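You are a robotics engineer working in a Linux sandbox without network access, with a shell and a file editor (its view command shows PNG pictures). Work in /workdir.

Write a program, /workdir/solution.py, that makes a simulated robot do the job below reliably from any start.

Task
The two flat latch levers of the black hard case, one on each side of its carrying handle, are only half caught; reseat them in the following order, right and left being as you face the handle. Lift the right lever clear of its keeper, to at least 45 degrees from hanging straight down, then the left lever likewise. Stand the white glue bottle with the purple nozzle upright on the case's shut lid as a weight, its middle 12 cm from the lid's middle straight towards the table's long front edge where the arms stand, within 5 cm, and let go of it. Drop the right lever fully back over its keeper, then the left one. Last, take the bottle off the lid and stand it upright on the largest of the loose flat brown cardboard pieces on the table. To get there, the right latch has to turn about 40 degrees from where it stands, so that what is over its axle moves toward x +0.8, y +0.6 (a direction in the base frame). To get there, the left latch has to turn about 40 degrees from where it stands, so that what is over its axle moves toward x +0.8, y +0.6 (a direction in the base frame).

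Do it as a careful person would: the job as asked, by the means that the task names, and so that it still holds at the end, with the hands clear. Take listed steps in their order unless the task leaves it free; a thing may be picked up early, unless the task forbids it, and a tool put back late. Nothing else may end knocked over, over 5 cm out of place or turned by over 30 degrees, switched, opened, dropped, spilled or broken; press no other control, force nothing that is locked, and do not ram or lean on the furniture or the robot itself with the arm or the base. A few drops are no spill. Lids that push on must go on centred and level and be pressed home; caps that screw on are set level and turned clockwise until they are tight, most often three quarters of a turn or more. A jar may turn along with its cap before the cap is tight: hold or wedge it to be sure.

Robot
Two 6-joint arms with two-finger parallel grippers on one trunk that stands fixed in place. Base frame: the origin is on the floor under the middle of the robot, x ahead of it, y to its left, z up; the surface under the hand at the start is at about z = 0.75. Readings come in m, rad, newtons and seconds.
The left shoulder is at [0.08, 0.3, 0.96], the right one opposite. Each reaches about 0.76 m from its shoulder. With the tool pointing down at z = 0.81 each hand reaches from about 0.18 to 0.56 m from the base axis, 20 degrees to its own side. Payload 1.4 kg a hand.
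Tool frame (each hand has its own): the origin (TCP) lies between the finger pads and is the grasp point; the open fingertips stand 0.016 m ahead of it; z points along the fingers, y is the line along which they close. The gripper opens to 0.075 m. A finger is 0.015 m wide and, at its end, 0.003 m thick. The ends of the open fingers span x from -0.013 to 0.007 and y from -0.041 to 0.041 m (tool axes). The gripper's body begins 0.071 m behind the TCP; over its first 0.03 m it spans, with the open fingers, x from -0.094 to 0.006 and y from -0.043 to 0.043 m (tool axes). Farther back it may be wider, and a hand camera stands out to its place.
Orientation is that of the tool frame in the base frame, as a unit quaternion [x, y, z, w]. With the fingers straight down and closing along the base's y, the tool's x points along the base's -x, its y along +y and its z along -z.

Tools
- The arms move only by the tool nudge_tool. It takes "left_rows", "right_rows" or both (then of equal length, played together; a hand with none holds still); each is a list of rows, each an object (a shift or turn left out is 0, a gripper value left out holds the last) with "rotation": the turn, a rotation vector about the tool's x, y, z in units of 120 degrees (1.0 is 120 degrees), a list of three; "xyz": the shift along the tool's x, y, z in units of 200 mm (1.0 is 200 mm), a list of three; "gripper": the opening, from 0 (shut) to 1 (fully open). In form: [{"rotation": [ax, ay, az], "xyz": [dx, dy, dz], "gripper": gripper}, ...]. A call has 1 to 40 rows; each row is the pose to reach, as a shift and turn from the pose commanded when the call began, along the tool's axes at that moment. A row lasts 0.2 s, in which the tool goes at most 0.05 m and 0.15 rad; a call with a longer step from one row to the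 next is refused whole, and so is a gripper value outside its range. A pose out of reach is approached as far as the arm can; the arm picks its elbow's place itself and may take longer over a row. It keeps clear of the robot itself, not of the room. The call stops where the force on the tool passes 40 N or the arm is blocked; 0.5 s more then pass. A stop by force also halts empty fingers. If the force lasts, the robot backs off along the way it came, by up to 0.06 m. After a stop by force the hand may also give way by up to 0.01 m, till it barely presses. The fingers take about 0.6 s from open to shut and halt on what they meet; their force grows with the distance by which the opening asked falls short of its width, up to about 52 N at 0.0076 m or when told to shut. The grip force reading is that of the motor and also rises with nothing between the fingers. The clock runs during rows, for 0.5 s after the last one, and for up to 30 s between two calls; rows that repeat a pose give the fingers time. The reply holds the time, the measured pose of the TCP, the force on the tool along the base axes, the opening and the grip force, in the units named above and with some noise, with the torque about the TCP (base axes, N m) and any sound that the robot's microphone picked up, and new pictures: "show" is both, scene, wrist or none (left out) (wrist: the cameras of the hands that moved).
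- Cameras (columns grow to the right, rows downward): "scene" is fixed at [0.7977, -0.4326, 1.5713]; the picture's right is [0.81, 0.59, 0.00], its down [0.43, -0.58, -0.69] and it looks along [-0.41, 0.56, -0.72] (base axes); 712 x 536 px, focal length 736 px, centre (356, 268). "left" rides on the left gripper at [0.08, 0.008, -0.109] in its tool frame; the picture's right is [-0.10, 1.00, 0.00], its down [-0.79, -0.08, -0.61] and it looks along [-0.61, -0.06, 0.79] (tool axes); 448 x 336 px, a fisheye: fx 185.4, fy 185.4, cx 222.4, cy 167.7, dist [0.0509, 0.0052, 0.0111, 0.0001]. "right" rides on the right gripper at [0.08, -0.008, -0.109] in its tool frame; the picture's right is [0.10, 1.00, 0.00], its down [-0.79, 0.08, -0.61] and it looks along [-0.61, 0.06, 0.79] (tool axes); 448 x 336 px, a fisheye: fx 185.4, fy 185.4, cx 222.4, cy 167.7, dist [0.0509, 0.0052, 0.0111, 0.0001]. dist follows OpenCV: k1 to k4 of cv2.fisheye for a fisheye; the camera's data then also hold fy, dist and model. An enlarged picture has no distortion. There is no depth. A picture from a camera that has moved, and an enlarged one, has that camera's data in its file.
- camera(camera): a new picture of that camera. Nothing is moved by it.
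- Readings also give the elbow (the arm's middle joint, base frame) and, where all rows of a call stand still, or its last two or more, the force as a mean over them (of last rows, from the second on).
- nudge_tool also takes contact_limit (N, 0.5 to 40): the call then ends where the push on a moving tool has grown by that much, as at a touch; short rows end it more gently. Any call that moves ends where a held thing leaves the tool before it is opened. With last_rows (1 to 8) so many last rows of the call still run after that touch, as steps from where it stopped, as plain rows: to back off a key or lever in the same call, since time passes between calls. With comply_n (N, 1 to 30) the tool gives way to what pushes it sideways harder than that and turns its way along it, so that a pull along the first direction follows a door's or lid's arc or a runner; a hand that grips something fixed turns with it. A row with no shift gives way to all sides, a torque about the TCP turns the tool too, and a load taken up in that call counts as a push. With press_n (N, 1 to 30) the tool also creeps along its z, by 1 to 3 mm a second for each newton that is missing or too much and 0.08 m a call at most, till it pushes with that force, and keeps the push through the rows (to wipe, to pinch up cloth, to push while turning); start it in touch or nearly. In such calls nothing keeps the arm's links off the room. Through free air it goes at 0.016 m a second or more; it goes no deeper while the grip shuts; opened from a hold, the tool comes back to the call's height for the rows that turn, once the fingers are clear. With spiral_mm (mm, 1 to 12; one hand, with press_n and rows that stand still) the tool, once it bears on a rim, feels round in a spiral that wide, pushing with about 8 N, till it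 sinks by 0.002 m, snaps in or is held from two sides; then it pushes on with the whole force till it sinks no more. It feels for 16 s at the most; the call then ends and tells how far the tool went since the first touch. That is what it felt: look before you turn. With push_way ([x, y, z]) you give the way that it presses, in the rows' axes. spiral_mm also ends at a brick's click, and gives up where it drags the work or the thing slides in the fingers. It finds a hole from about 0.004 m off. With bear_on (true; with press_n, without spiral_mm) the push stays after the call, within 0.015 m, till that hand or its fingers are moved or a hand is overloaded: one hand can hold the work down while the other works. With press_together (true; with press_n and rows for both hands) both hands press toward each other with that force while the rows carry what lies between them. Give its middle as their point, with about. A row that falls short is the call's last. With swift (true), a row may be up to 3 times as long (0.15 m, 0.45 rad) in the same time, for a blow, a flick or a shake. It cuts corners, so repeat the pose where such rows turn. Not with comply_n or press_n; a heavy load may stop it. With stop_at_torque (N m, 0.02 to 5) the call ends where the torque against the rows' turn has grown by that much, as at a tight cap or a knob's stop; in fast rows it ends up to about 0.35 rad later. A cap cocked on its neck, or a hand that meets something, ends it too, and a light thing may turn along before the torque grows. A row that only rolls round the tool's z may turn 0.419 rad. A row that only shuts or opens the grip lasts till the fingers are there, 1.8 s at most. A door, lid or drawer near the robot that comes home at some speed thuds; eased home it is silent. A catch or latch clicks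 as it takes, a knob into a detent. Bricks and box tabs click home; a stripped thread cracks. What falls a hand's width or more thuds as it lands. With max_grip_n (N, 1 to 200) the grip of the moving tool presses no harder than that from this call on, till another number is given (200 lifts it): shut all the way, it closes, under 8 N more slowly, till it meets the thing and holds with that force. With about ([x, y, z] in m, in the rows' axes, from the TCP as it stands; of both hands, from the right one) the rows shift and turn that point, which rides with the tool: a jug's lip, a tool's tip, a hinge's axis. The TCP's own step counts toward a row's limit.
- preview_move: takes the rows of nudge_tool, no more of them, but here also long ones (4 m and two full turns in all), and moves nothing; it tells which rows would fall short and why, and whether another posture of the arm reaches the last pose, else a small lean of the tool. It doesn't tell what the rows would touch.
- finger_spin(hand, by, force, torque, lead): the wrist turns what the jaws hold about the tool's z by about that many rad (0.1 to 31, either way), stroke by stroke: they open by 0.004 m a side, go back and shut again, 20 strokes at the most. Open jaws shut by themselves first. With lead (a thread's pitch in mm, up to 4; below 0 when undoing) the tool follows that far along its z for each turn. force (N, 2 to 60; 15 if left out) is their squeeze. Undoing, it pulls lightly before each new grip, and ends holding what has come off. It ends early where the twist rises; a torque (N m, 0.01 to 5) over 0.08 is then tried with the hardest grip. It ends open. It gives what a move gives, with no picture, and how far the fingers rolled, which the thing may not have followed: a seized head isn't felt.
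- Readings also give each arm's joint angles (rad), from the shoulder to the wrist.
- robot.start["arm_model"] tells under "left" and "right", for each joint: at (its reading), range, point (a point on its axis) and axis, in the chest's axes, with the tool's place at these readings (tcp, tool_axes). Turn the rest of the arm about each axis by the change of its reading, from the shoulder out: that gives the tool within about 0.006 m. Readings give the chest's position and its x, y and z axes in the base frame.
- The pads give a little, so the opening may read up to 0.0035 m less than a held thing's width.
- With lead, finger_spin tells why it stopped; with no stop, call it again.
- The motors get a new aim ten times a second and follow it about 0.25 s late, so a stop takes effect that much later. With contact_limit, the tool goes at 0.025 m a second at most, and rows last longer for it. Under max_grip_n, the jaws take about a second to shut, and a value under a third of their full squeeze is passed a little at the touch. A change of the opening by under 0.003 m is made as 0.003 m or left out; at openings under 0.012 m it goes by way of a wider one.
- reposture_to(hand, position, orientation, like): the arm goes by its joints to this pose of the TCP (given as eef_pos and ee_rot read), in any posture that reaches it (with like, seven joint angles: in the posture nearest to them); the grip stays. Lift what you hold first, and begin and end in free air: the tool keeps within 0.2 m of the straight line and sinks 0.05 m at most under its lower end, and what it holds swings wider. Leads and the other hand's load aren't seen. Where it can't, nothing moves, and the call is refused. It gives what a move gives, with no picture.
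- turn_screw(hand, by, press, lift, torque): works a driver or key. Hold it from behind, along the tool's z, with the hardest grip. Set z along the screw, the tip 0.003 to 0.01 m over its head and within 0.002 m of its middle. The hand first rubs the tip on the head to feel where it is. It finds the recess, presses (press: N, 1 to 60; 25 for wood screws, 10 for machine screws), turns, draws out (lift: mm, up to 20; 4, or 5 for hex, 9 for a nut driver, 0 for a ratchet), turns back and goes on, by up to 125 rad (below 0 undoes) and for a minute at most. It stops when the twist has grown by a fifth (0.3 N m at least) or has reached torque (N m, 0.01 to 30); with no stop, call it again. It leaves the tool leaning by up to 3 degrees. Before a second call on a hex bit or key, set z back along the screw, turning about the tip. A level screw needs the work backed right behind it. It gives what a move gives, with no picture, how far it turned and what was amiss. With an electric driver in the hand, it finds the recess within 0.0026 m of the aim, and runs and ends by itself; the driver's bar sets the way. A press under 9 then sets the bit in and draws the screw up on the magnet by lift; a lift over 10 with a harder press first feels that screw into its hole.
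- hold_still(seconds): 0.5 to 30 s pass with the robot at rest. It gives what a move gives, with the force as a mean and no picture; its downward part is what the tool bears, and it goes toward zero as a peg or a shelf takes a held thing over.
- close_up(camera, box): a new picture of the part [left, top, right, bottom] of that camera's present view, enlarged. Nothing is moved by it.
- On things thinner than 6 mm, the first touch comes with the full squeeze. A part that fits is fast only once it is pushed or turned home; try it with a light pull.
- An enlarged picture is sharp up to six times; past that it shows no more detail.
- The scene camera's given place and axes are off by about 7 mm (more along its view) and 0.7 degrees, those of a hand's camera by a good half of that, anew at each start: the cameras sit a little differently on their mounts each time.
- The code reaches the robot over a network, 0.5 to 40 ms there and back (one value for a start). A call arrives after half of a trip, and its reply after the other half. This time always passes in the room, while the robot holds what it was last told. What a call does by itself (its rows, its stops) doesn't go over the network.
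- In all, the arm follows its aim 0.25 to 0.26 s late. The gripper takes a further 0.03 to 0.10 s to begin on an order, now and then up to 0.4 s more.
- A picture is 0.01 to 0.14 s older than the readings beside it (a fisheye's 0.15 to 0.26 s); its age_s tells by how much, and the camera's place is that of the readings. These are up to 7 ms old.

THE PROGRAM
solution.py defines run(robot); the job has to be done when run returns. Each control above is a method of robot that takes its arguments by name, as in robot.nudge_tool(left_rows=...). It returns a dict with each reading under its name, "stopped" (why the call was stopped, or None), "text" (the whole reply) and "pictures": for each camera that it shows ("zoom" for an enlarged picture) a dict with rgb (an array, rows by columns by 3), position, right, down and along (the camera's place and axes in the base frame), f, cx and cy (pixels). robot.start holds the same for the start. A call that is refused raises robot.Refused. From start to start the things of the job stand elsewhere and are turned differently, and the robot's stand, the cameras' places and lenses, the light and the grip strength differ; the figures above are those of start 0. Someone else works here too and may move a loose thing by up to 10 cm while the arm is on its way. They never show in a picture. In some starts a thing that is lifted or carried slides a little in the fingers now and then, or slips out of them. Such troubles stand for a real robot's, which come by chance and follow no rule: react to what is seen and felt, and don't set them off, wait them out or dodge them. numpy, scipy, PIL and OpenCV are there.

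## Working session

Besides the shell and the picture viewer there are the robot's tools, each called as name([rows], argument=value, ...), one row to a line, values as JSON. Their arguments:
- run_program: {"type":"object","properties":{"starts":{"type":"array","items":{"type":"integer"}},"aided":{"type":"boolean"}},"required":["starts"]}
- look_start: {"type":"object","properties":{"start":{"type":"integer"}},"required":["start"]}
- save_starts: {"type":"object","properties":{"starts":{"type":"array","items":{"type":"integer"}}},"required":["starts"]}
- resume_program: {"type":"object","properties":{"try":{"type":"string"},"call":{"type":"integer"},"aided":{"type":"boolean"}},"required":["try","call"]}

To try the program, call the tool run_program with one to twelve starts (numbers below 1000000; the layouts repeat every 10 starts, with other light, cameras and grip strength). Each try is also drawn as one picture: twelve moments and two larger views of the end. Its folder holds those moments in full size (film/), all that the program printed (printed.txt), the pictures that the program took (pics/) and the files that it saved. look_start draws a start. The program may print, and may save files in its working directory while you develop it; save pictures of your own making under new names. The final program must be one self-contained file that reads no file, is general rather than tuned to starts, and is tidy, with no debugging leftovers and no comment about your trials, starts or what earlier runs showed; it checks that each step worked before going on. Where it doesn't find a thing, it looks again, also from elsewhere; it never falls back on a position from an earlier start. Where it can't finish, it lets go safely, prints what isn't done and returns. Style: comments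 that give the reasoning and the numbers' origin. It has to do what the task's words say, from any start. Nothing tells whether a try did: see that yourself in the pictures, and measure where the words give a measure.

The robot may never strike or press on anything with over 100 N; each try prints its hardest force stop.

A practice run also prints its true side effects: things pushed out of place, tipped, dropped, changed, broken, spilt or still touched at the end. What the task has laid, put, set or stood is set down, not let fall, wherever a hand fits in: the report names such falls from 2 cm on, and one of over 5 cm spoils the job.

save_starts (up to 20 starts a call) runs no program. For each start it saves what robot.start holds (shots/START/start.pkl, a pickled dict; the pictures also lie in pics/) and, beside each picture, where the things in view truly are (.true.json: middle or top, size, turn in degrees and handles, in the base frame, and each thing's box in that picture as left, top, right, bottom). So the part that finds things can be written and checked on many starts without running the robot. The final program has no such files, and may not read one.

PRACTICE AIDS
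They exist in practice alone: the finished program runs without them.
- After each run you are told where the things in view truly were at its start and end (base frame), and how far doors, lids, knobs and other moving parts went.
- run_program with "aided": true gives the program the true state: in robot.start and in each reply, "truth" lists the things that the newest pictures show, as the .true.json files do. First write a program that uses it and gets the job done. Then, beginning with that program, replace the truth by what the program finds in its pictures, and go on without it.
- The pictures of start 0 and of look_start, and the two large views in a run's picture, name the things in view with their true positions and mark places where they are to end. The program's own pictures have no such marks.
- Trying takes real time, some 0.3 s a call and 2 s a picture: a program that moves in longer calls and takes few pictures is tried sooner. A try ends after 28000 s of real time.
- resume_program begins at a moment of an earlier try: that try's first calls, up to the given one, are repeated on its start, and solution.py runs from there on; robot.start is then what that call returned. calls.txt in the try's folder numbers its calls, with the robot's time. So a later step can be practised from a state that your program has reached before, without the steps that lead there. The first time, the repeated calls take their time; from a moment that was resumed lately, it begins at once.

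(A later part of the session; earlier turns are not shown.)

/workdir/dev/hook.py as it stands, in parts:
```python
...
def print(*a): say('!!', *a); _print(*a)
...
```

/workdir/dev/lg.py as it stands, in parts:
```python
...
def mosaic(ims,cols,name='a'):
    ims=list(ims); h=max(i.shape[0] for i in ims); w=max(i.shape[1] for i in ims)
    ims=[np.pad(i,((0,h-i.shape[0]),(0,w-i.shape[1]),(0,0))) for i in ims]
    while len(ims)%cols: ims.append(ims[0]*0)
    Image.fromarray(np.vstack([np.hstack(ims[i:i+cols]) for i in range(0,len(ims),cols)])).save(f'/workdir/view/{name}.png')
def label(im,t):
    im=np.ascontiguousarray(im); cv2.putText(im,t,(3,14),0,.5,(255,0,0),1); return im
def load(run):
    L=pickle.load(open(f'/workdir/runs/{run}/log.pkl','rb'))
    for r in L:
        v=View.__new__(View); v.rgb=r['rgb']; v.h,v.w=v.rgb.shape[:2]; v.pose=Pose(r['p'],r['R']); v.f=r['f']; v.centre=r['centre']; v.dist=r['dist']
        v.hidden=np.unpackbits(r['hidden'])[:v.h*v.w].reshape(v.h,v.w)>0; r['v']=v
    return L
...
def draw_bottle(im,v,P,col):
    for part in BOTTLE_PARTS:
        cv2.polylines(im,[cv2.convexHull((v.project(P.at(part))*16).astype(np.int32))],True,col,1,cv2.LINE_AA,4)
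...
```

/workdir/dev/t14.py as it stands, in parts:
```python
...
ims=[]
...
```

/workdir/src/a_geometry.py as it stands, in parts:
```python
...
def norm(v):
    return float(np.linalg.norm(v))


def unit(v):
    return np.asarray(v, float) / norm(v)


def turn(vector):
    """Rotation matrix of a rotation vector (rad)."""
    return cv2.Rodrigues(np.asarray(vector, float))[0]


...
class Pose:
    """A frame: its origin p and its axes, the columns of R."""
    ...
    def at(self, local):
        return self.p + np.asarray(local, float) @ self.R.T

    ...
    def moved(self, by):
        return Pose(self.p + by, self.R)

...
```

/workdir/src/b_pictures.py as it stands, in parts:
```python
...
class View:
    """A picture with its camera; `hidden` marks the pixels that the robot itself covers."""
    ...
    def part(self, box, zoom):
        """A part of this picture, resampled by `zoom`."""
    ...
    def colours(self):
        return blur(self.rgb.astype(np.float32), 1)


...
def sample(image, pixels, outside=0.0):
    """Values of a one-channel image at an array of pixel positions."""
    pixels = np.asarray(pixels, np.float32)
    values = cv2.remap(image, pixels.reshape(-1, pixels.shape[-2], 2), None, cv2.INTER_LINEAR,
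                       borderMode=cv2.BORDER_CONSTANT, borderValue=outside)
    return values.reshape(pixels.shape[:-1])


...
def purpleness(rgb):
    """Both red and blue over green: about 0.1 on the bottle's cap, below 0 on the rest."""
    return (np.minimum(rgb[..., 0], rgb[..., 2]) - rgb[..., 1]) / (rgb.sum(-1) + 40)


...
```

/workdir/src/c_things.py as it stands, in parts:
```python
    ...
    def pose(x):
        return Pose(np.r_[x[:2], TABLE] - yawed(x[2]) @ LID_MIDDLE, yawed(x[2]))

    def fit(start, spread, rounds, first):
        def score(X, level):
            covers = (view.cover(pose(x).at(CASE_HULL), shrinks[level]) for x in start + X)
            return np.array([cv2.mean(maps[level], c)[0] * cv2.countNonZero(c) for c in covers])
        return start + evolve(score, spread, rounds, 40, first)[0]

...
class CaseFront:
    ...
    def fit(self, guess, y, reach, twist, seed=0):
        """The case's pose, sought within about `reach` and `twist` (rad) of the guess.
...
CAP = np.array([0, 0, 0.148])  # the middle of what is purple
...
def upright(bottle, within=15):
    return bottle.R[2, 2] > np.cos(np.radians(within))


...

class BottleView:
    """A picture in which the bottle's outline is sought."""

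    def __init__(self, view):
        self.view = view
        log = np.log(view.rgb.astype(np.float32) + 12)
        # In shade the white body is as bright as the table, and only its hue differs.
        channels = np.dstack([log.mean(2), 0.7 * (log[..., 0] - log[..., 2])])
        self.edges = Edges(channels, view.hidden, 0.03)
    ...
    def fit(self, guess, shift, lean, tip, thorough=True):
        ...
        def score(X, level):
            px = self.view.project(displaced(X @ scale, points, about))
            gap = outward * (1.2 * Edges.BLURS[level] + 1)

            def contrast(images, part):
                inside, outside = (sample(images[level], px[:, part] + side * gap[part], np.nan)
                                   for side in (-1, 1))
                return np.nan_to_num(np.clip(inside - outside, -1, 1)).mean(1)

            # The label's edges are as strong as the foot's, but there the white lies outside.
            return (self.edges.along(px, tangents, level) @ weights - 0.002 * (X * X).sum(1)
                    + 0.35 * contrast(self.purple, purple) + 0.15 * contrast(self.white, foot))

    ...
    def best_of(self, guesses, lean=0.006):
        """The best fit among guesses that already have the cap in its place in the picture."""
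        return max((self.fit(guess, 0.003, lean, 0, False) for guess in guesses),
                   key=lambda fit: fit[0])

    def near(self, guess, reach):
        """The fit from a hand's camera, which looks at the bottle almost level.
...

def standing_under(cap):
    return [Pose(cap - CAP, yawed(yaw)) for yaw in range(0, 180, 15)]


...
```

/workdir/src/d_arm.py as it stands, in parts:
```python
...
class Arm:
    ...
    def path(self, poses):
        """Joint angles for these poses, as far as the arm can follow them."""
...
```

run_program(starts=[2,6,9], aided=true)

```text
start 2: the program crashed; ended at 93 s after 46 calls; force stops 0; side effects: glue bottle tipped; glue bottle is still touched; glue bottle was dropped, not set down; glue bottle was let fall 20 cm into its place; picture: runs/022_start2/film.png
truly, at the start (base frame, m): right latch middle [0.686, -0.058, 0.86], turned to 19.6 degrees (shut 0.0, open 70.0); left latch middle [0.553, 0.132, 0.86], turned to 19.6 degrees (shut 0.0, open 70.0); glue bottle middle [0.478, -0.051, 0.837], turned -91.0 degrees; case lid middle [0.769, 0.142, 0.898], turned to 0.4 degrees (shut 0.0, open 112.0); cardboard sheet middle [0.36, 0.166, 0.751], turned -25.0 degrees; pencil middle [0.48, 0.34, 0.754], turned -70.0 degrees; cardboard offcut middle [0.471, 0.521, 0.751], turned -130.0 degrees; pen pot middle [0.61, 0.46, 0.799], turned -90.0 degrees; cardboard offcut middle [0.391, 0.619, 0.751], turned -65.0 degrees; carrying handle middle [0.627, 0.042, 0.793], turned to 0.0 degrees (shut 0.0, open 90.0); wooden ball middle [0.724, -0.192, 0.778], turned -90.0 degrees; eraser middle [0.515, 0.635, 0.756], turned -105.0 degrees; mug middle [0.63, 0.62, 0.797], turned 40.0 degrees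; case computer middle [0.771, 0.143, 0.806], turned -55.0 degrees; wooden ball middle [0.805, -0.407, 0.86], turned 89.0 degrees; craft stick middle [0.495, -0.7, 0.751], turned -78.0 degrees
truly, at the end (base frame, m): right latch middle [0.686, -0.058, 0.86], turned to 19.6 degrees (shut 0.0, open 70.0); left latch middle [0.553, 0.132, 0.86], turned to 19.6 degrees (shut 0.0, open 70.0); glue bottle middle [0.418, 0.053, 0.797], turned 8.0 degrees; case lid middle [0.769, 0.142, 0.898], turned to 0.4 degrees (shut 0.0, open 112.0); cardboard sheet middle [0.36, 0.166, 0.751], turned -25.0 degrees; carrying handle middle [0.627, 0.042, 0.793], turned to 0.0 degrees (shut 0.0, open 90.0); pencil middle [0.48, 0.34, 0.754], turned -70.0 degrees; case computer middle [0.771, 0.143, 0.806], turned -55.0 degrees; pen pot middle [0.61, 0.46, 0.799], turned -90.0 degrees; craft stick middle [0.495, -0.7, 0.751], turned -78.0 degrees; cardboard offcut middle [0.471, 0.521, 0.751], turned -130.0 degrees; wooden ball middle [0.724, -0.192, 0.778], turned -90.0 degrees
truly, parts that move: right latch turns from 0 (shut) to 70 (open) degrees: 19.6 at the start, 19.6 to 19.6 on the way, 19.6 at the end; left latch turns from 0 (shut) to 70 (open) degrees: 19.6 at the start, 19.6 to 19.6 on the way, 19.6 at the end; case lid turns from 0 (shut) to 112 (open) degrees: 0.4 at the start, 0.4 to 0.4 on the way, 0.4 at the end; carrying handle turns from 0 (shut) to 90 (open) degrees: 0 at the start, 0 to 0 on the way, 0 at the end
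fell to [0.421, 0.049, 0.771] 90 seen [412.  61. 775.] nozzle 99 False
  setback neither hand can move the bottle from where it is
Traceback (most recent call last):
  File "solution.py", line 1746, in run
    try: MAIN(J_[0])
         ~~~~^^^^^^^
  File "solution.py", line 1759, in MAIN
    J.travel(arm, hand.moved(UP * rng.uniform(.08, .18)))
                  ^^^^^^^^^^
AttributeError: 'NoneType' object has no attribute 'moved'

start 6: the program ran to its end; ended at 69 s after 42 calls; force stops 0; side effects: glue bottle tipped; glue bottle was dropped, not set down; picture: runs/022_start6/film.png
truly, at the start (base frame, m): right latch middle [0.686, -0.058, 0.86], turned to 19.6 degrees (shut 0.0, open 70.0); left latch middle [0.553, 0.132, 0.86], turned to 19.6 degrees (shut 0.0, open 70.0); glue bottle middle [0.47, -0.12, 0.837], turned -90.0 degrees; case lid middle [0.769, 0.142, 0.898], turned to 0.4 degrees (shut 0.0, open 112.0); cardboard sheet middle [0.288, 0.067, 0.751], turned -136.0 degrees; pencil middle [0.48, 0.34, 0.754], turned -70.0 degrees; cardboard offcut middle [0.471, 0.521, 0.751], turned -130.0 degrees; pen pot middle [0.61, 0.46, 0.799], turned -90.0 degrees; cardboard offcut middle [0.391, 0.619, 0.751], turned -65.0 degrees; wooden ball middle [0.724, -0.192, 0.778], turned -90.0 degrees; carrying handle middle [0.627, 0.042, 0.793], turned to 0.0 degrees (shut 0.0, open 90.0); eraser middle [0.515, 0.635, 0.756], turned -105.0 degrees; mug middle [0.63, 0.62, 0.797], turned 40.0 degrees; case computer middle [0.771, 0.143, 0.806], turned -55.0 degrees; wooden ball middle [0.805, -0.407, 0.86], turned 89.0 degrees; craft stick middle [0.495, -0.7, 0.751], turned -78.0 degrees
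truly, at the end (base frame, m): right latch middle [0.686, -0.058, 0.86], turned to 19.6 degrees (shut 0.0, open 70.0); left latch middle [0.556, 0.134, 0.859], turned to 10.5 degrees (shut 0.0, open 70.0); glue bottle middle [0.483, 0.105, 0.771], turned -67.0 degrees; case lid middle [0.769, 0.142, 0.898], turned to 0.4 degrees (shut 0.0, open 112.0); cardboard sheet middle [0.288, 0.067, 0.751], turned -136.0 degrees; cardboard offcut middle [0.391, 0.619, 0.751], turned -65.0 degrees; cardboard offcut middle [0.471, 0.521, 0.751], turned -130.0 degrees; pencil middle [0.48, 0.34, 0.754], turned -70.0 degrees; eraser middle [0.515, 0.635, 0.756], turned -105.0 degrees; craft stick middle [0.495, -0.7, 0.751], turned -78.0 degrees; pen pot middle [0.61, 0.46, 0.799], turned -90.0 degrees
truly, parts that move: right latch turns from 0 (shut) to 70 (open) degrees: 19.6 at the start, 19.6 to 19.6 on the way, 19.6 at the end; left latch turns from 0 (shut) to 70 (open) degrees: 19.6 at the start, 10.5 to 19.6 on the way, 10.5 at the end; case lid turns from 0 (shut) to 112 (open) degrees: 0.4 at the start, 0.4 to 0.4 on the way, 0.4 at the end; carrying handle turns from 0 (shut) to 90 (open) degrees: 0 at the start, 0 to 0 on the way, 0 at the end
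fell to [0.483, 0.105, 0.771] 90 seen [469.  94. 766.] nozzle 23 False
  setback neither hand can move the bottle from where it is
  setback neither hand can move the bottle from where it is
  setback neither hand can move the bottle from where it is
  setback neither hand can move the bottle from where it is

start 9: the program crashed; ended at 245 s after 137 calls; force stops 0; side effects: glue bottle tipped; glue bottle is still touched; glue bottle was dropped, not set down; picture: runs/022_start9/film.png
truly, at the start (base frame, m): right latch middle [0.686, -0.108, 0.86], turned to 19.6 degrees (shut 0.0, open 70.0); left latch middle [0.553, 0.082, 0.86], turned to 19.6 degrees (shut 0.0, open 70.0); glue bottle middle [0.463, -0.113, 0.837], turned 84.0 degrees; case lid middle [0.769, 0.092, 0.898], turned to 0.4 degrees (shut 0.0, open 112.0); cardboard sheet middle [0.4, 0.072, 0.751], turned -56.0 degrees; pencil middle [0.48, 0.29, 0.754], turned -70.0 degrees; cardboard offcut middle [0.471, 0.471, 0.751], turned -130.0 degrees; pen pot middle [0.61, 0.41, 0.799], turned -90.0 degrees; cardboard offcut middle [0.391, 0.569, 0.751], turned -65.0 degrees; eraser middle [0.515, 0.585, 0.756], turned -105.0 degrees; wooden ball middle [0.724, -0.242, 0.778], turned -90.0 degrees; mug middle [0.63, 0.57, 0.797], turned 40.0 degrees; carrying handle middle [0.627, -0.008, 0.793], turned to 0.0 degrees (shut 0.0, open 90.0); case computer middle [0.771, 0.093, 0.806], turned -55.0 degrees; wooden ball middle [0.805, -0.457, 0.86], turned 89.0 degrees
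truly, at the end (base frame, m): right latch middle [0.686, -0.108, 0.86], turned to 19.6 degrees (shut 0.0, open 70.0); left latch middle [0.553, 0.082, 0.86], turned to 19.6 degrees (shut 0.0, open 70.0); glue bottle middle [0.287, -0.063, 0.786], turned -24.0 degrees; case lid middle [0.769, 0.092, 0.898], turned to 0.4 degrees (shut 0.0, open 112.0); cardboard sheet middle [0.412, 0.1, 0.751], turned -45.0 degrees; carrying handle middle [0.627, -0.008, 0.793], turned to 0.0 degrees (shut 0.0, open 90.0); craft stick middle [0.495, -0.75, 0.751], turned -78.0 degrees
truly, parts that move: right latch turns from 0 (shut) to 70 (open) degrees: 19.6 at the start, 19.6 to 19.6 on the way, 19.6 at the end; left latch turns from 0 (shut) to 70 (open) degrees: 19.6 at the start, 19.6 to 19.6 on the way, 19.6 at the end; case lid turns from 0 (shut) to 112 (open) degrees: 0.4 at the start, 0.4 to 0.4 on the way, 0.4 at the end; carrying handle turns from 0 (shut) to 90 (open) degrees: 0 at the start, 0 to 0 on the way, 0 at the end
fell to [0.332, 0.036, 0.782] 90 seen [331.  28. 776.] nozzle 131 False
  setback the left hand cannot stand the bottle there
  setback the fingers did not close on the bottle
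fell to [0.293, -0.06, 0.771] 90 seen [298. -70. 770.] nozzle -109 False
  setback the fingers did not close on the bottle
Traceback (most recent call last):
  File "solution.py", line 1746, in run
    try: MAIN(J_[0])
         ~~~~^^^^^^^
  File "solution.py", line 1759, in MAIN
    J.travel(arm, hand.moved(UP * rng.uniform(.08, .18)))
                  ^^^^^^^^^^
AttributeError: 'NoneType' object has no attribute 'moved'
```

```bash
cd /workdir; sed -n '/>> put_aside/,$p' runs/022_start9/trace.txt | grep -v "best_of\|survey" | cut -c1-170 | head -75; sed -n '/>> put_aside/,$p' runs/022_start2/trace.txt | grep -v "best_of\|survey" | cut -c1-170 | tail -12
```

```text
>> put_aside left t 59.4 call 35
>> take_bottle left t 59.4 call 35
  l #36 t 72.8 p [275.  92. 998.] nose [-231.7  281.5  233. ] lag [ 0.7  1.9 -1.1] F [-1.1, 2.2, -1.2] w 0.0745 0.0  
  l #39 t 77.8 p [275.  91. 869.] nose [-231.6  281.3  103.8] lag [ 1.2 -1.9  2.4] F [2.0, -2.3, 0.8] w 0.0745 0.1  
   [16] bottle 1.06 [ 3.4 -8.5  1.2] lean [-37.8  43.1]
   [16] bottle 1.05 [ 0.4 -0.2 -0.4] lean [-37.9  43. ]
   bias left [  9.    2.7 -14.3] [ 0.8  0.2 -1.2]
  l #41 t 79.9 p [280.  85. 830.] nose [-231.3  273.6   64.8] lag [0.6 0.2 2.1] F [1.3, 0.5, 1.8] w 0.0745 0.2  
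   [17] bottle 1.05 [ 0.1  0.  -2. ] lean [-37.7  43.2]
   [17] bottle 1.05 [ 0.1 -0.1 -0.1] lean [-37.7  43.2]
   bias left [  9.3   2.  -12.8] [ 0.7  0.3 -1.3]
  l #43 t 82.2 p [290.  76. 778.] nose [-228.4  259.8   12.8] lag [ 1.  -0.4  3.2] F [-0.5, -0.6, 2.4] w 0.0745 0.0  
  l #44 t 82.9 p [292.  71. 780.] nose [-228.9  254.9   15.3] lag [-2.1  2.5 -2. ] F [-2.6, 2.2, 0.1] w 0.0745 0.0  
      TRUTH [19.6, 19.6, 0.4] [0.331, 0.034, 0.782] 39.0 90 [0.412, 0.1, 0.751] [0.769, 0.092, 0.898]
  l #45 t 84.0 p [293.  72. 781.] nose [-227.9  254.8   15.6] lag [-1.3  3.  -1.7] F [0.2, 0.2, 1.0] w 0.0286 51.9  
      TRUTH [19.6, 19.6, 0.4] [0.328, 0.036, 0.799] 94.0 78 [0.412, 0.1, 0.751] [0.769, 0.092, 0.898]
  l #46 t 85.3 p [291.  74. 810.] nose [-227.9  258.    44.5] lag [ -7.7   8.5 -11.3] F [-0.1, 0.3, -4.9] w 0.0285 52.1  
>> put_bottle left left t 85.3 call 46
!!   setback the left hand cannot stand the bottle there
>> withdraw t 85.3 call 46
      TRUTH [19.6, 19.6, 0.4] [0.328, 0.036, 0.8] 94.0 78 [0.412, 0.1, 0.751] [0.769, 0.092, 0.898]
  l #47 t 86.7 p [292.  73. 811.] nose [-228.4  257.    45.7] lag [ -7.6   7.4 -10.1] F [0.8, 0.2, -3.8] w 0.0286 31.8  
   [18] bottle 0.67 [10.1 -6.4 -4.5] lean [-39.7  41.1]
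   [18] bottle 0.67 [ 3.4 -4.2  0.8] lean [-38.2  41.6]
   [18] bottle 0.52 [ 4.4  4.2 -0.5] lean [-40.4  39.7]
   [18] bottle 0.66 [-3.5 -2.5  1.7] lean [-36.4  40.9]
   [18] bottle 0.55 [14.1 -0.4 -5.4] lean [-40.7  37.8]
   [18] bottle 0.67 [ 0.5 -4.2  7.3] lean [-34.4  37.9]
   [18] bottle 0.47 [  9.2   7.2 -11.4] lean [-39.4  34.2]
>> put_bottle left t 86.7 call 48
      TRUTH [19.6, 19.6, 0.4] [0.377, -0.058, 0.868] -118.0 8 [0.412, 0.1, 0.751] [0.769, 0.092, 0.898]
  l #49 t 95.0 p [393. -36. 929.] nose [-220.4  107.1  172.7] lag [ -0.8  -1.6 -13.8] F [-2.6, 0.2, -1.8] w 0.0286 32.2  
   [20] bottle 0.83 [-14.7 -44.2   2.9] lean [3.9 7.2]
   [20] bottle 0.84 [-12.4 -20.6  -7.3] lean [3.2 7.5]
   [20] bottle 0.71 [-19.5 -64.9   4.6] lean [3.9 6.7]
   [20] bottle 0.83 [-2.3 -2.7 -8.1] lean [3.3 7.5]
   [20] bottle 0.56 [-23.8 -84.4   3. ] lean [3.9 5.6]
   [20] bottle 0.75 [  7.2  14.1 -11.4] lean [3.8 7.5]
   [20] bottle 0.25 [-11.7 -12.4   4.4] lean [-11.2 -26.3]
      TRUTH [19.6, 19.6, 0.4] [0.384, -0.027, 0.861] -118.0 1 [0.412, 0.1, 0.751] [0.769, 0.092, 0.898]
  l #52 t 97.3 p [398. -15. 924.] nose [-203.5  121.9  165.7] lag [ -3.    0.9 -22. ] F [-4.9, -0.8, -4.7] w 0.0286 32.3  
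>> lower left t 97.3 call 52
      TRUTH [19.6, 19.6, 0.4] [0.384, -0.027, 0.842] -118.0 1 [0.412, 0.1, 0.751] [0.769, 0.092, 0.898]
  l #53 t 98.7 p [397. -15. 904.] nose [-204.3  122.2  145.7] lag [-0.8  1.2 -8.1] F [0.3, 0.8, -1.1] w 0.0286 31.8  
      TRUTH [19.6, 19.6, 0.4] [0.384, -0.026, 0.838] -118.0 1 [0.412, 0.1, 0.751] [0.769, 0.092, 0.898]
  l #54 t 99.4 p [396. -16. 899.] nose [-205.1  122.5  140.5] lag [ 0.3 -0.6  3.5] F [-1.8, 0.8, 2.6] w 0.0286 31.9  
  l #55 t 100.3 p [397. -15. 898.] nose [-204.1  122.8  140.1] lag [-1.4 -0.   9. ] F [-5.1, 0.8, 3.2] w 0.0286 31.7  
  l #56 t 101.0 p [397. -15. 899.] nose [-204.2  122.6  141. ] lag [ 0.1 -0.2  0.9] F [0.2, 0.0, 0.4] w 0.0286 31.7  
      TRUTH [19.6, 19.6, 0.4] [0.383, -0.025, 0.837] -118.0 0 [0.412, 0.1, 0.751] [0.769, 0.092, 0.898]
  l #57 t 102.1 p [396. -15. 899.] nose [-204.4  123.   140.9] lag [-0.3 -0.   0.8] F [-0.8, 0.4, -0.3] w 0.075 0.0  
  l #58 t 104.4 p [426.  66. 937.] nose [-134.1  172.8  179.1] lag [-1.1 -2.1  3.4] F [-9.9, -1.7, 0.5] w 0.075 0.1  
  l #59 t 109.4 p [247. 503. 988.] nose [-13.7 643.3 223.2] lag [ 0.3 -0.  -0.3] F [3.8, 2.3, 3.0] w 0.075 0.0  
>> take_bottle left t 109.4 call 60
  l #61 t 117.3 p [ 406.   42. 1000.] nose [-164.   161.4  245. ] lag [0.3 3.7 0.6] F [-6.0, 0.5, -2.5] w 0.075 0.1  
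  l #63 t 119.7 p [402.  41. 867.] nose [-167.5  163.   112.2] lag [2.  1.1 4. ] F [1.2, 0.7, 1.5] w 0.075 0.0  
   [23] bottle 0.58 [18.   2.6 -0.1] lean [-6.6  1.6]
   [23] bottle 0.62 [ 0.   1.1 -0.5] lean [-6.1  1.2]
   bias left [ 14.4  30.8 -19.5] [ 3.3  0.1 -6.9]
  l #66 t 122.5 p [395.   6. 851.] nose [-193.3  138.1   95.7] lag [ 1.7 -0.5  6.6] F [-3.1, 2.2, 2.5] w 0.075 0.0  
   [25] bottle 0.60 [-4.3 -2.7 10.8] lean [ 1.1 -0.3]
   [25] bottle 0.61 [ 0.1 -0.2  0.1] lean [ 1.3 -0.2]
   bias left [ 17.9  34.9 -30.9] [ 2.8  0.2 -5.7]
      TRUTH [19.6, 19.6, 0.4] [0.383, -0.037, 0.84] -118.0 8 [0.412, 0.1, 0.751] [0.769, 0.092, 0.898]
  l #68 t 124.8 p [388. -44. 831.] nose [-228.   101.3   76.6] lag [0.5 1.2 5.9] F [-2.2, 2.3, 3.1] w 0.075 0.0  
      TRUTH [19.6, 19.6, 0.4] [0.383, -0.038, 0.84] -118.0 8 [0.412, 0.1, 0.751] [0.769, 0.092, 0.898]
  l #69 t 125.6 p [386. -43. 829.] nose [-228.5  103.2   73.7] lag [ 4.8 -1.   7.9] F [0.8, 0.6, 3.6] w 0.075 0.0  
      TRUTH [19.6, 19.6, 0.4] [0.377, -0.038, 0.84] -111.0 9 [0.412, 0.1, 0.751] [0.769, 0.092, 0.898]
  l #70 t 128.1 p [381. -44. 829.] nose [-233.6  105.1   74. ] lag [-0.1 -2.4  8.1] F [2.8, -2.2, 2.3] w 0.0338 28.7  
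!!   setback the fingers did not close on the bottle
>> withdraw t 128.1 call 70
      TRUTH [19.6, 19.6, 0.4] [0.377, -0.038, 0.84] -110.0 9 [0.412, 0.1, 0.751] [0.769, 0.092, 0.898]
  l #71 t 128.8 p [381. -44. 830.] nose [-234.1  105.1   74.9] lag [-0.4 -0.2  0.8] F [5.0, -2.0, -1.2] w 0.0331 25.7  
      TRUTH [19.6, 19.6, 0.4] [0.382, -0.039, 0.84] -110.0 9 [0.412, 0.1, 0.751] [0.769, 0.092, 0.898]
  l #72 t 129.7 p [381. -44. 829.] nose [-233.6  105.2   74.4] lag [-0.1  0.1  0.3] F [0.8, -1.2, -0.3] w 0.0531 0.0  
      TRUTH [19.6, 19.6, 0.4] [0.381, -0.024, 0.838] -110.0 0 [0.412, 0.1, 0.751] [0.769, 0.092, 0.898]
   [17] bottle 1.04 [-0.1 -0.8 -1.3] lean [-10.3  56.4]
   bias left [-8.3 19.  -0.1] [2.2 1.3 0.3]
  l #41 t 87.3 p [399. 137. 829.] nose [-138.5  181.8   63.8] lag [2.3 0.3 5.3] F [-2.2, 2.4, 2.8] w 0.075 0.2  
   [18] bottle 1.02 [-0.8 -1.8  1.5] lean [-8.7 56.6]
   [18] bottle 1.02 [ 0.1 -0.6 -0.9] lean [-8.8 56.6]
   bias left [-7.9 21.  -1.4] [2.2 1.2 0.2]
  l #43 t 89.6 p [400. 123. 775.] nose [-145.7  169.9   10.2] lag [ 1.8 -0.1  4.7] F [-3.9, 2.3, 2.2] w 0.075 0.0  
  l #44 t 90.4 p [402. 120. 778.] nose [-145.1  166.    13.1] lag [-0.9  2.5 -0.7] F [-2.5, 2.9, -0.3] w 0.075 0.2  
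      TRUTH [19.6, 19.6, 0.4] [0.422, 0.049, 0.771] 8.0 90 [0.36, 0.166, 0.751] [0.769, 0.142, 0.898]
  l #45 t 92.0 p [403. 119. 779.] nose [-145.1  165.    14. ] lag [-0.3  1.7  0.2] F [-2.2, -0.1, 0.3] w 0.0288 49.9  
      TRUTH [19.6, 19.6, 0.4] [0.418, 0.053, 0.797] 8.0 89 [0.36, 0.166, 0.751] [0.769, 0.142, 0.898]
  l #46 t 93.3 p [400. 123. 807.] nose [-145.   169.6   42.3] lag [-10.4   8.2 -15.3] F [-1.3, 1.4, -5.2] w 0.0288 50.1  
```

```bash
cd /workdir; sed -n '/#59 /,/#66 /p' runs/022_start9/trace.txt | cut -c1-170; cd dev; python3 lg.py 022_start9 "[18,20,23,25]" 4
```

```text
  l #59 t 109.4 p [247. 503. 988.] nose [-13.7 643.3 223.2] lag [ 0.3 -0.  -0.3] F [3.8, 2.3, 3.0] w 0.075 0.0  
   survey case [630. -12. 750.] 34 bottle [386. -39. 750.] 67 sheet [416.  91. 753.] -45
>> take_bottle left t 109.4 call 60
  l #61 t 117.3 p [ 406.   42. 1000.] nose [-164.   161.4  245. ] lag [0.3 3.7 0.6] F [-6.0, 0.5, -2.5] w 0.075 0.1  
   survey case [630. -12. 750.] 34 bottle [386. -39. 750.] 67 sheet [416.  91. 753.] -45
  l #63 t 119.7 p [402.  41. 867.] nose [-167.5  163.   112.2] lag [2.  1.1 4. ] F [1.2, 0.7, 1.5] w 0.075 0.0  
   [23] bottle 0.58 [18.   2.6 -0.1] lean [-6.6  1.6]
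   [23] best_of 0.61 [393.1 -71.3 757.9] up 1.0
   [23] bottle 0.62 [ 0.   1.1 -0.5] lean [-6.1  1.2]
   survey case [630. -12. 750.] 34 bottle [386. -39. 750.] 67 sheet [416.  89. 753.] -44
   bias left [ 14.4  30.8 -19.5] [ 3.3  0.1 -6.9]
  l #66 t 122.5 p [395.   6. 851.] nose [-193.3  138.1   95.7] lag [ 1.7 -0.5  6.6] F [-3.1, 2.2, 2.5] w 0.075 0.0  
```

View /workdir/view/a.png

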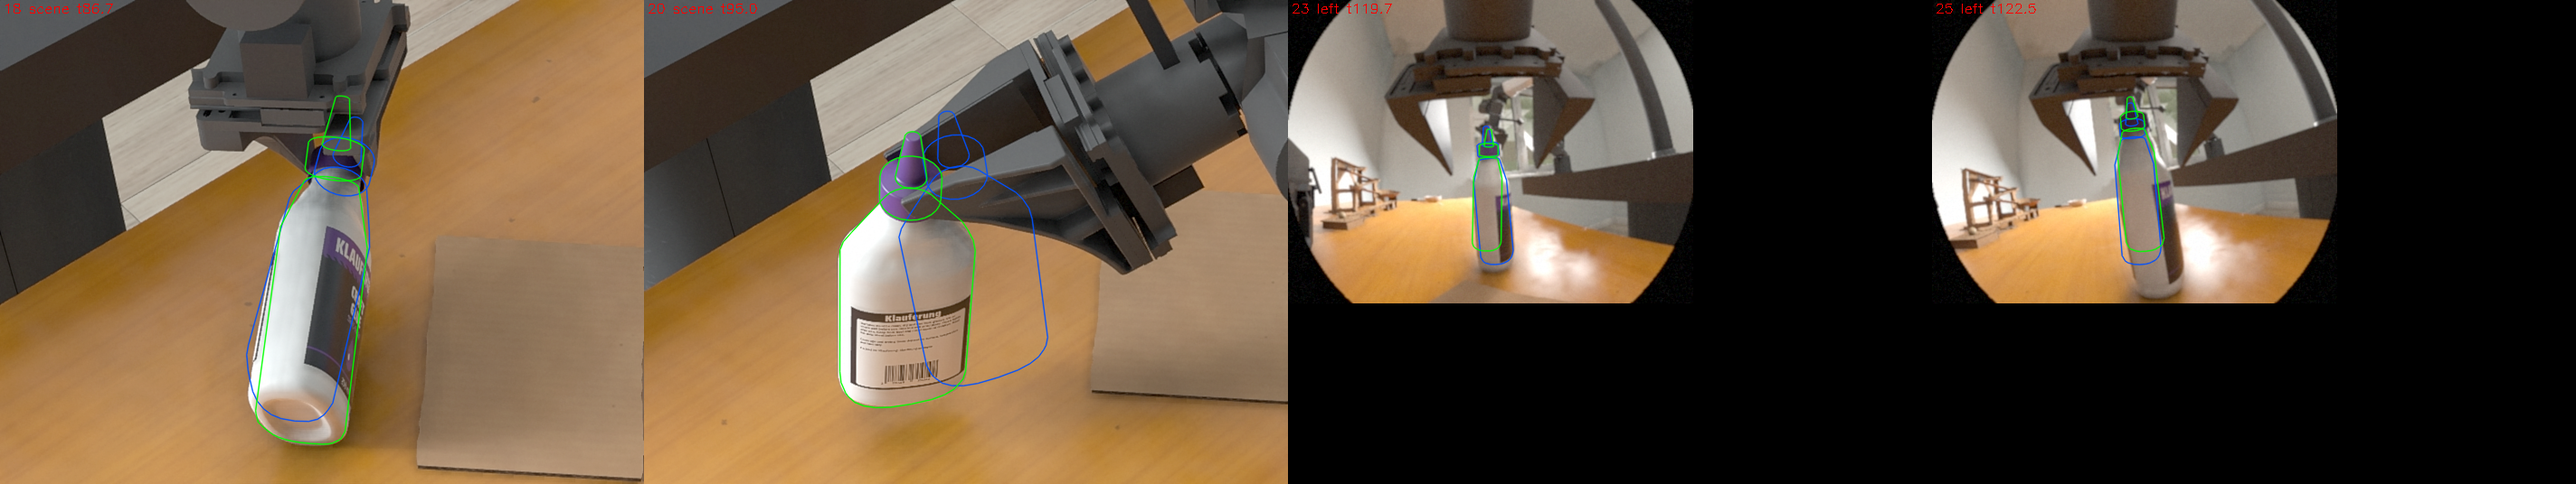

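```bash
cd /workdir/dev; python3 - <<'EOF'
from lg import *
L=load('022_start9'); ims=[]
for i in (23,25):
    v=L[i]['v']; c=lambda a: cv2.resize(np.ascontiguousarray(a[::-1,::-1][95:336,160:290]),None,fx=3,fy=3,interpolation=cv2.INTER_CUBIC)
    ims.append(c(v.rgb)); B=BottleView(v)
    e=B.edges.levels[2].reshape(12,v.h,v.w).max(0); ims.append(c(np.dstack([e*255,np.clip(purpleness(v.colours())/.05,0,1)*255,e*255]).astype(np.uint8)))
mosaic(ims,4)
EOF
cat t14.py
```

```text
from lg import *
ims=[]
for run in sys.argv[1:]:
  L=load(run)
  for i,r in enumerate(L):
    if r.get('bottles') and r['side']!='scene':
        v=r['v']; g=Pose(*r['bottles'][0][0]); t=time.time(); q,P=BottleView(v).standing_near(g,.015)
        tool=Pose(*r['tool'])
        print(run,i,'%.2f'%q,(P.p-g.p)*1e3,np.degrees(P.R[:2,2]),'grip in tool',tool.local(P.at([0,0,.075]))*1e3,'%.1fs'%(time.time()-t))
        im=gam(v); draw_bottle(im,v,P,(0,255,0)); ims.append(label(im[::-1,::-1][:,100:350],'%d %.2f'%(i,q)))
mosaic(ims[:10],5)
```

View /workdir/view/a.png

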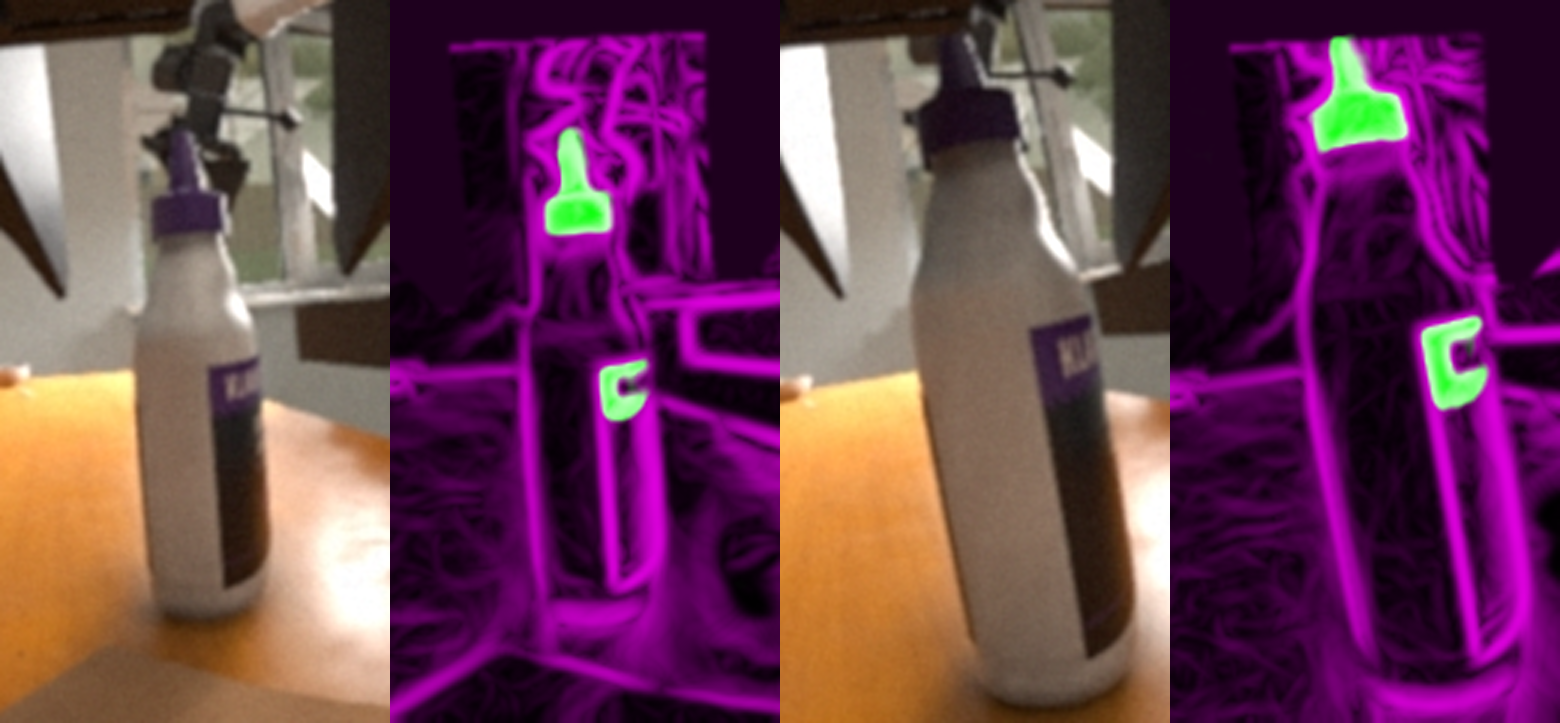

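```bash
cd /workdir/dev; nproc; cat > t21.py <<'EOF'
from lg import *
import os
from multiprocessing import Pool
cv2.setNumThreads(1)
def cases():
    out=[]
    for d in sorted(glob.glob('/workdir/runs/0*')):
        run=d.split('/')[-1]
        if int(run[:3])<16 or not os.path.exists(d+'/log.pkl'): continue
        for i,r in enumerate(load(run)):
            if r.get('bottles') and r['side']!='scene': out.append((run,i,r['v'],Pose(*r['bottles'][0][0]),Pose(*r['tool'])))
    return out
def near2(B,guess,reach):
    _,first=B.fit(guess,reach,.05,0)
    cap=first.at(CAP); ray=unit(cap-B.view.pose.p)
    G=[]
    for lean in np.arange(-3,4)*.04:
        R=turn(unit(ray*[1,1,0])*lean)@guess.R
        G+=[Pose(cap+ray*d-R@CAP,R) for d in np.arange(-10,11)*.005]
    _,best=B.best_of(G,.015)
    return B.fit(best,.003,.015,0)
def job(c):
    run,i,v,g,tool=c; B=BottleView(v); t=time.time(); q,P=B.near(g,.018); t1=time.time()-t; q2,P2=near2(B,g,.018)
    return run,i,q,q2,(P.p-P2.p)*1e3,t1,P2.p,P2.R
if __name__=='__main__':
    C=cases(); print(len(C))
    with Pool(os.cpu_count()) as p: R=p.map(job,C)
    pickle.dump(R,open('t21.pkl','wb'))
    for r in R:
        if r[3]<.8 or r[3]-r[2]>.03 or norm(r[4])>5: print(r[0],r[1],'%.2f %.2f'%r[2:4],r[4],'%.1fs'%r[5])
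    print(np.percentile([r[3] for r in R],[0,5,25,50,75])*100)
EOF
time python3 t21.py
```

```text
2
94
016_start3 19 0.74 0.75 [ 0.1  0.  -0.1] 0.3s
016_start3 20 0.66 0.67 [ -7.7  42.1 -20.2] 0.3s
016_start3 35 0.79 0.76 [-0.8  1.5  0.1] 0.3s
016_start3 36 0.73 0.73 [0.3 0.4 0.1] 0.3s
017_start0 7 0.74 0.75 [-0.  -0.  -0.1] 0.4s
017_start0 8 0.68 0.67 [ -1.   33.4 -16.3] 0.3s
017_start0 26 0.77 0.78 [ 0.3 -0.2  0.2] 0.3s
017_start2 17 0.76 0.76 [-0.5  0.1 -0.1] 0.3s
017_start2 18 0.74 0.72 [-0.8  0.4 -0.1] 0.3s
017_start4 18 0.77 0.78 [ 0.1 -0.9 -0. ] 0.3s
017_start8 17 0.73 0.73 [-1.   0.9 -0. ] 0.3s
017_start8 18 0.70 0.70 [-0.8 -0.7  0.2] 0.3s
017_start8 33 0.85 0.79 [ 0.4 -0.  -0.3] 0.3s
019_start0 7 0.77 0.75 [ 0.4  1.4 -0.1] 0.3s
019_start0 8 0.69 0.70 [ 0.3 -0.   0.2] 0.3s
019_start0 26 0.77 0.78 [0.2 0.  0.1] 0.3s
019_start5 36 0.92 0.96 [-0.3  0.  -0.1] 0.3s
019_start5 37 0.83 0.90 [-0.6  0.4  0.7] 0.3s
019_start6 17 0.77 0.77 [-0.1 -0.1 -0.1] 0.3s
019_start6 19 0.73 0.74 [ 0.2 -0.1  0.4] 0.3s
019_start6 36 0.80 0.84 [ 2.1 -1.3  0.1] 0.3s
019_start6 37 0.80 0.78 [ 0.5  0.2 -0.1] 0.3s
019_start7 17 0.66 0.71 [0.1 0.3 0.5] 0.3s
019_start7 19 0.65 0.69 [  3.7  48.7 -26.2] 0.3s
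019_start7 36 0.80 0.80 [-0.9 -0.5  0.1] 0.3s
019_start7 37 0.79 0.78 [-0.2  0.6 -0.3] 0.3s
020_start9 7 0.79 0.79 [ 0.9  0.4 -0.3] 0.3s
020_start9 9 0.78 0.79 [0.1 0.3 0.1] 0.3s
021_start2 7 0.76 0.77 [-0.7 -0.   0.1] 0.3s
021_start2 8 0.75 0.74 [-1.4 -0.2 -0. ] 0.3s
021_start6 7 0.78 0.78 [0.3 0.  0.2] 0.3s
021_start6 8 0.74 0.74 [0.6 0.3 0.1] 0.3s
021_start7 7 0.67 0.70 [ 3.1 17.9 -3.6] 0.3s
021_start7 9 0.63 0.64 [ 0.2 -0.8 -0.4] 0.3s
022_start2 7 0.79 0.79 [-0.8  0.3 -0.1] 0.3s
022_start2 8 0.76 0.75 [-0.7 -0.3 -0.1] 0.3s
022_start6 7 0.80 0.78 [-0.1  0.7  0.1] 0.3s
022_start6 9 0.74 0.75 [ 0.2 -0.4  0.4] 0.3s
022_start9 7 0.79 0.79 [-0.1  0.1 -0.1] 0.3s
022_start9 9 0.80 0.79 [-0.6  0.4 -0.4] 0.3s
022_start9 23 0.62 0.72 [  1.1 -40.6  10.2] 0.3s
022_start9 25 0.57 0.68 [ -2.3 -47.9  22.9] 0.3s
022_start9 30 0.84 0.63 [-1.5  6.5 -0.9] 0.3s
022_start9 32 0.73 0.47 [-3.1  5.5 -4.4] 0.3s
022_start9 39 0.79 0.74 [1.  0.3 4.5] 0.3s
022_start9 42 0.64 0.68 [-0.2 -0.9 -1.1] 0.3s
022_start9 49 0.65 0.68 [1.3 1.5 3. ] 0.3s
022_start9 50 0.55 0.58 [-2.3 -3.9 -7.6] 0.3s
[47.1 66.9 74.6 81.4 91.6]
real	1m38.231s
user	3m9.790s
sys	0m1.283s
```

```bash
cd /workdir/dev; cat > t22.py <<'EOF'
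from t21 import *
C=cases(); R=pickle.load(open('t21.pkl','rb')); ims=[]; ref={}
for c,r in zip(C,R):
    run,i,v,g,tool=c; P2=Pose(r[6],r[7]); P1=BottleView(v).near(g,.018)[1]
    ref[run,i]=(P2.p,P2.R) if (run,i) in (('022_start9',23),('022_start9',25)) else (P1.p,P1.R)
    if norm(r[4])>6:
        im=gam(v); up=View.part(v,[130,0,330,250],2); im=gam(up); draw_bottle(im,up,P1,(0,255,0)); draw_bottle(im,up,P2,(0,80,255)); ims.append(label(im[::-1,::-1],'%s %d'%(run,i)))
pickle.dump(ref,open('ref.pkl','wb')); mosaic(ims,5)
EOF
python3 t22.py
```

```text
(no output)
```

View /workdir/view/a.png

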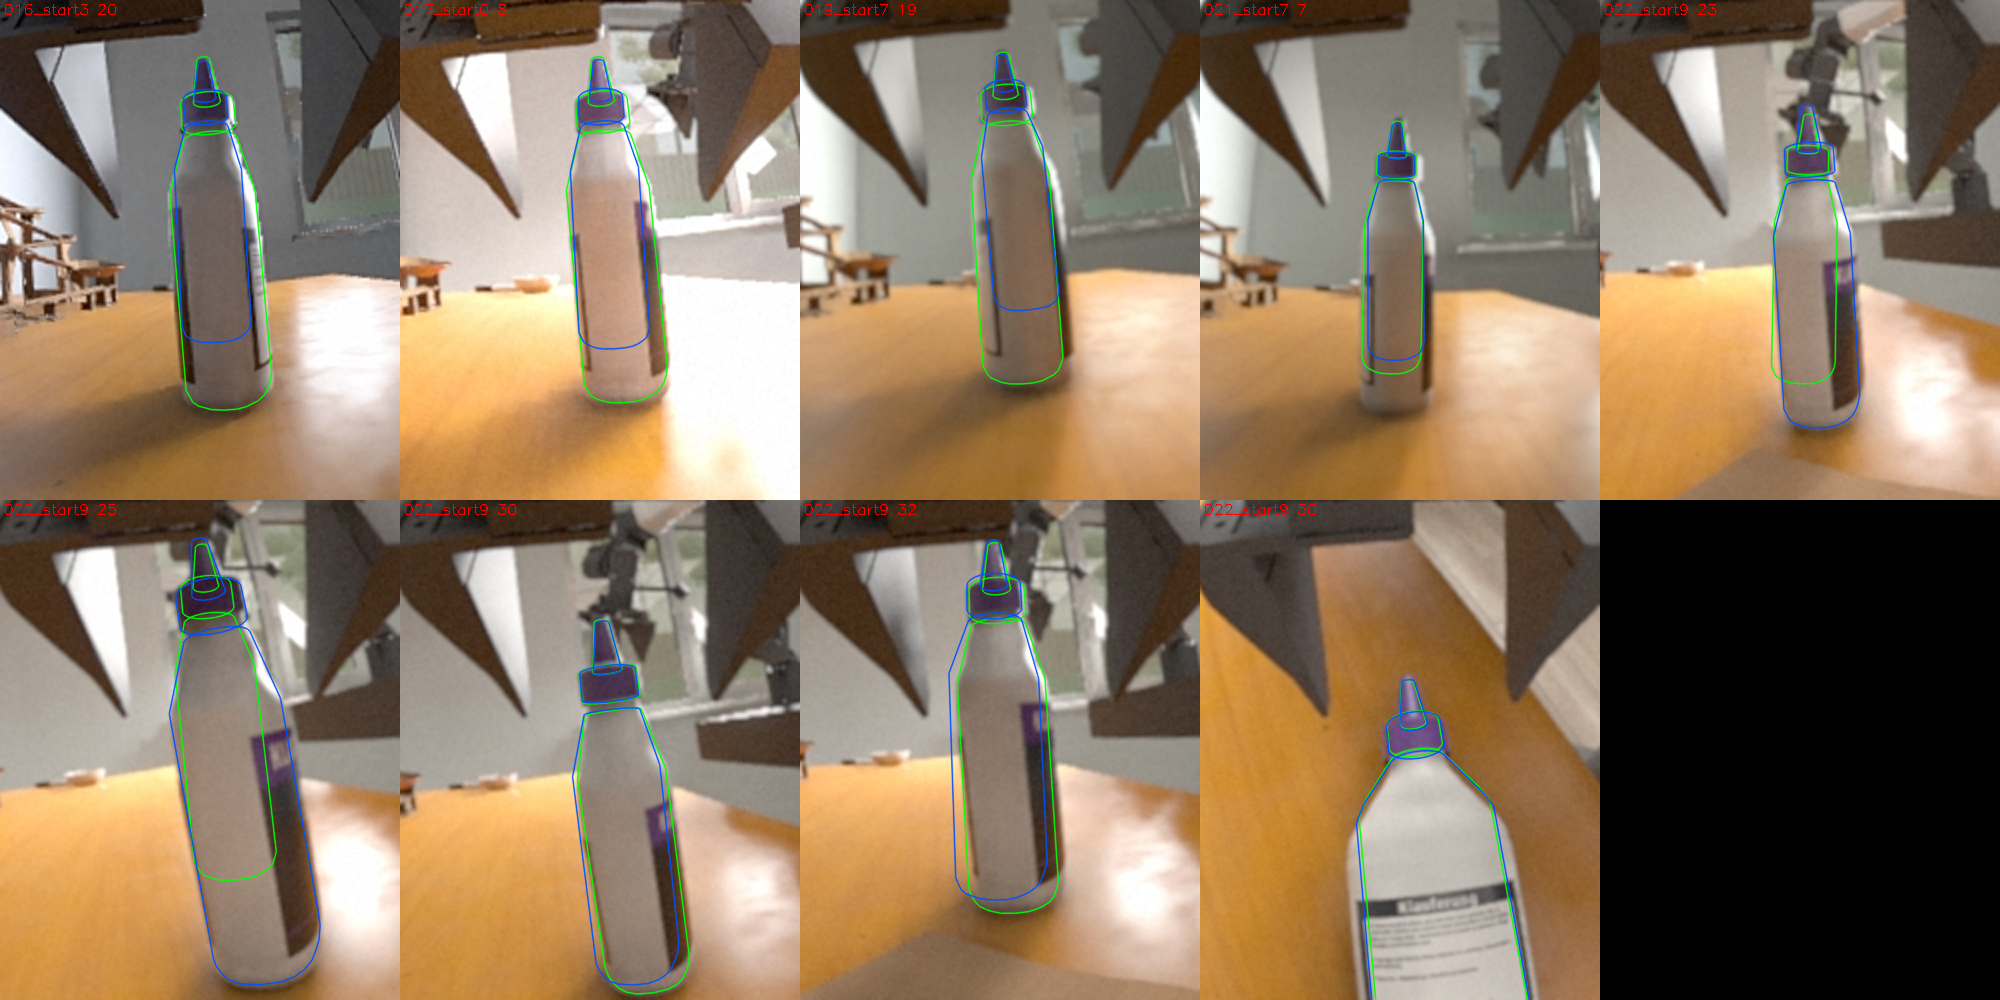

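```bash
cd /workdir/dev; cat > t23.py <<'EOF'
import t21; from t21 import *
import lg
S=open('/workdir/src/c_things.py').read(); S=S[S.index('class BottleView'):S.index('def standing_under')]
def variant(*pairs):
    s=S
    for a,b in pairs:
        assert a in s,a; s=s.replace(a,b)
    ns=dict(vars(lg)); exec(s,ns); return ns['BottleView']
C=[c for c in cases() if upright(c[3])]; ref={k:Pose(*v) for k,v in pickle.load(open('ref.pkl','rb')).items()}
c=[c for c in C if c[:2]==('021_start7',7)][0]; P=ref[c[:2]]; ray=unit(P.at(CAP)-c[2].pose.p)
B=BottleView(c[2]); q,P=B.best_of([P.moved(-ray*d) for d in (.025,.03,.035,.04,.045)],.03); ref[c[:2]]=P
def margin(a):
    k,pairs=a; run,i,v,g,tool=C[k]; B=variant(*pairs)(v); P=ref[run,i]; ray=unit(P.at(CAP)-v.pose.p)
    qr,Pr=B.fit(P,.003,.015,0)
    qw=max(B.fit(P.moved(ray*d),.002,.04,0,False)[0] for d in list(np.arange(.022,.06,.004))+[-.022,-.03,-.04])
    return qr,qr-qw,norm(Pr.p-P.p)*1e3
def test(name,*pairs):
    with Pool(2) as p: R=np.array(p.map(margin,[(k,pairs) for k in range(len(C))]))
    o=np.argsort(R[:,1])[:4]
    print(name,'score',np.percentile(R[:,0],[0,10,50])*100,'margin',np.percentile(R[:,1],[0,5,10,50])*100,'moved',np.percentile(R[:,2],[50,90,100]),[C[k][:2] for k in o],flush=True)
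WG=('''            def contrast(images, part):
                inside, outside = (sample(images[level], px[:, part] + side * gap[part], np.nan)''','''            def contrast(images, part, gap=gap):
                inside, outside = (sample(images[level], px[:, part] + side * gap[part], np.nan)''')
def white(w,g): return ('0.15 * contrast(self.white, foot)','%g * contrast(self.white, foot, outward * %g)'%(w,g))
if __name__=='__main__':
    print(len(C)); test('base')
    for w,g in ((.15,5),(.15,8),(.3,5),(.3,8),(.3,11)): test('w%g g%g'%(w,g),WG,white(w,g))
EOF
time python3 t23.py
```

```text
76
base score [53.2 66.8 80. ] margin [-8.  -2.7 -0.4 12.2] moved [ 0.5  1.5 13.7] [('022_start9', 23), ('019_start7', 17), ('021_start7', 7), ('019_start7', 19)]
w0.15 g5 score [57.  67.9 80.6] margin [-8.6 -5.1 -2.2 10.7] moved [0.6 2.1 9.4] [('021_start7', 7), ('017_start0', 7), ('022_start9', 23), ('019_start7', 17)]
w0.15 g8 score [59.7 67.7 80.9] margin [-8.  -3.5 -2.2  9.1] moved [0.7 2.3 8.5] [('021_start7', 7), ('022_start9', 23), ('017_start0', 7), ('017_start4', 18)]
w0.3 g5 score [62.9 76.4 94.9] margin [-10.3  -6.9  -3.6  17.3] moved [ 0.8  6.7 11.3] [('017_start0', 8), ('017_start4', 18), ('019_start0', 8), ('019_start0', 7)]
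w0.3 g8 score [65.4 71.5 94.6] margin [-14.4 -10.5  -6.8  13.8] moved [ 1.   7.5 14.3] [('017_start4', 18), ('017_start2', 17), ('022_start2', 7), ('019_start0', 7)]
w0.3 g11 score [62.2 71.4 93.6] margin [-12.   -6.1  -2.9   7.6] moved [ 1.1  3.7 15.6] [('022_start9', 25), ('022_start9', 23), ('017_start4', 18), ('022_start9', 32)]
real	1m53.988s
user	3m32.777s
sys	0m2.942s
```

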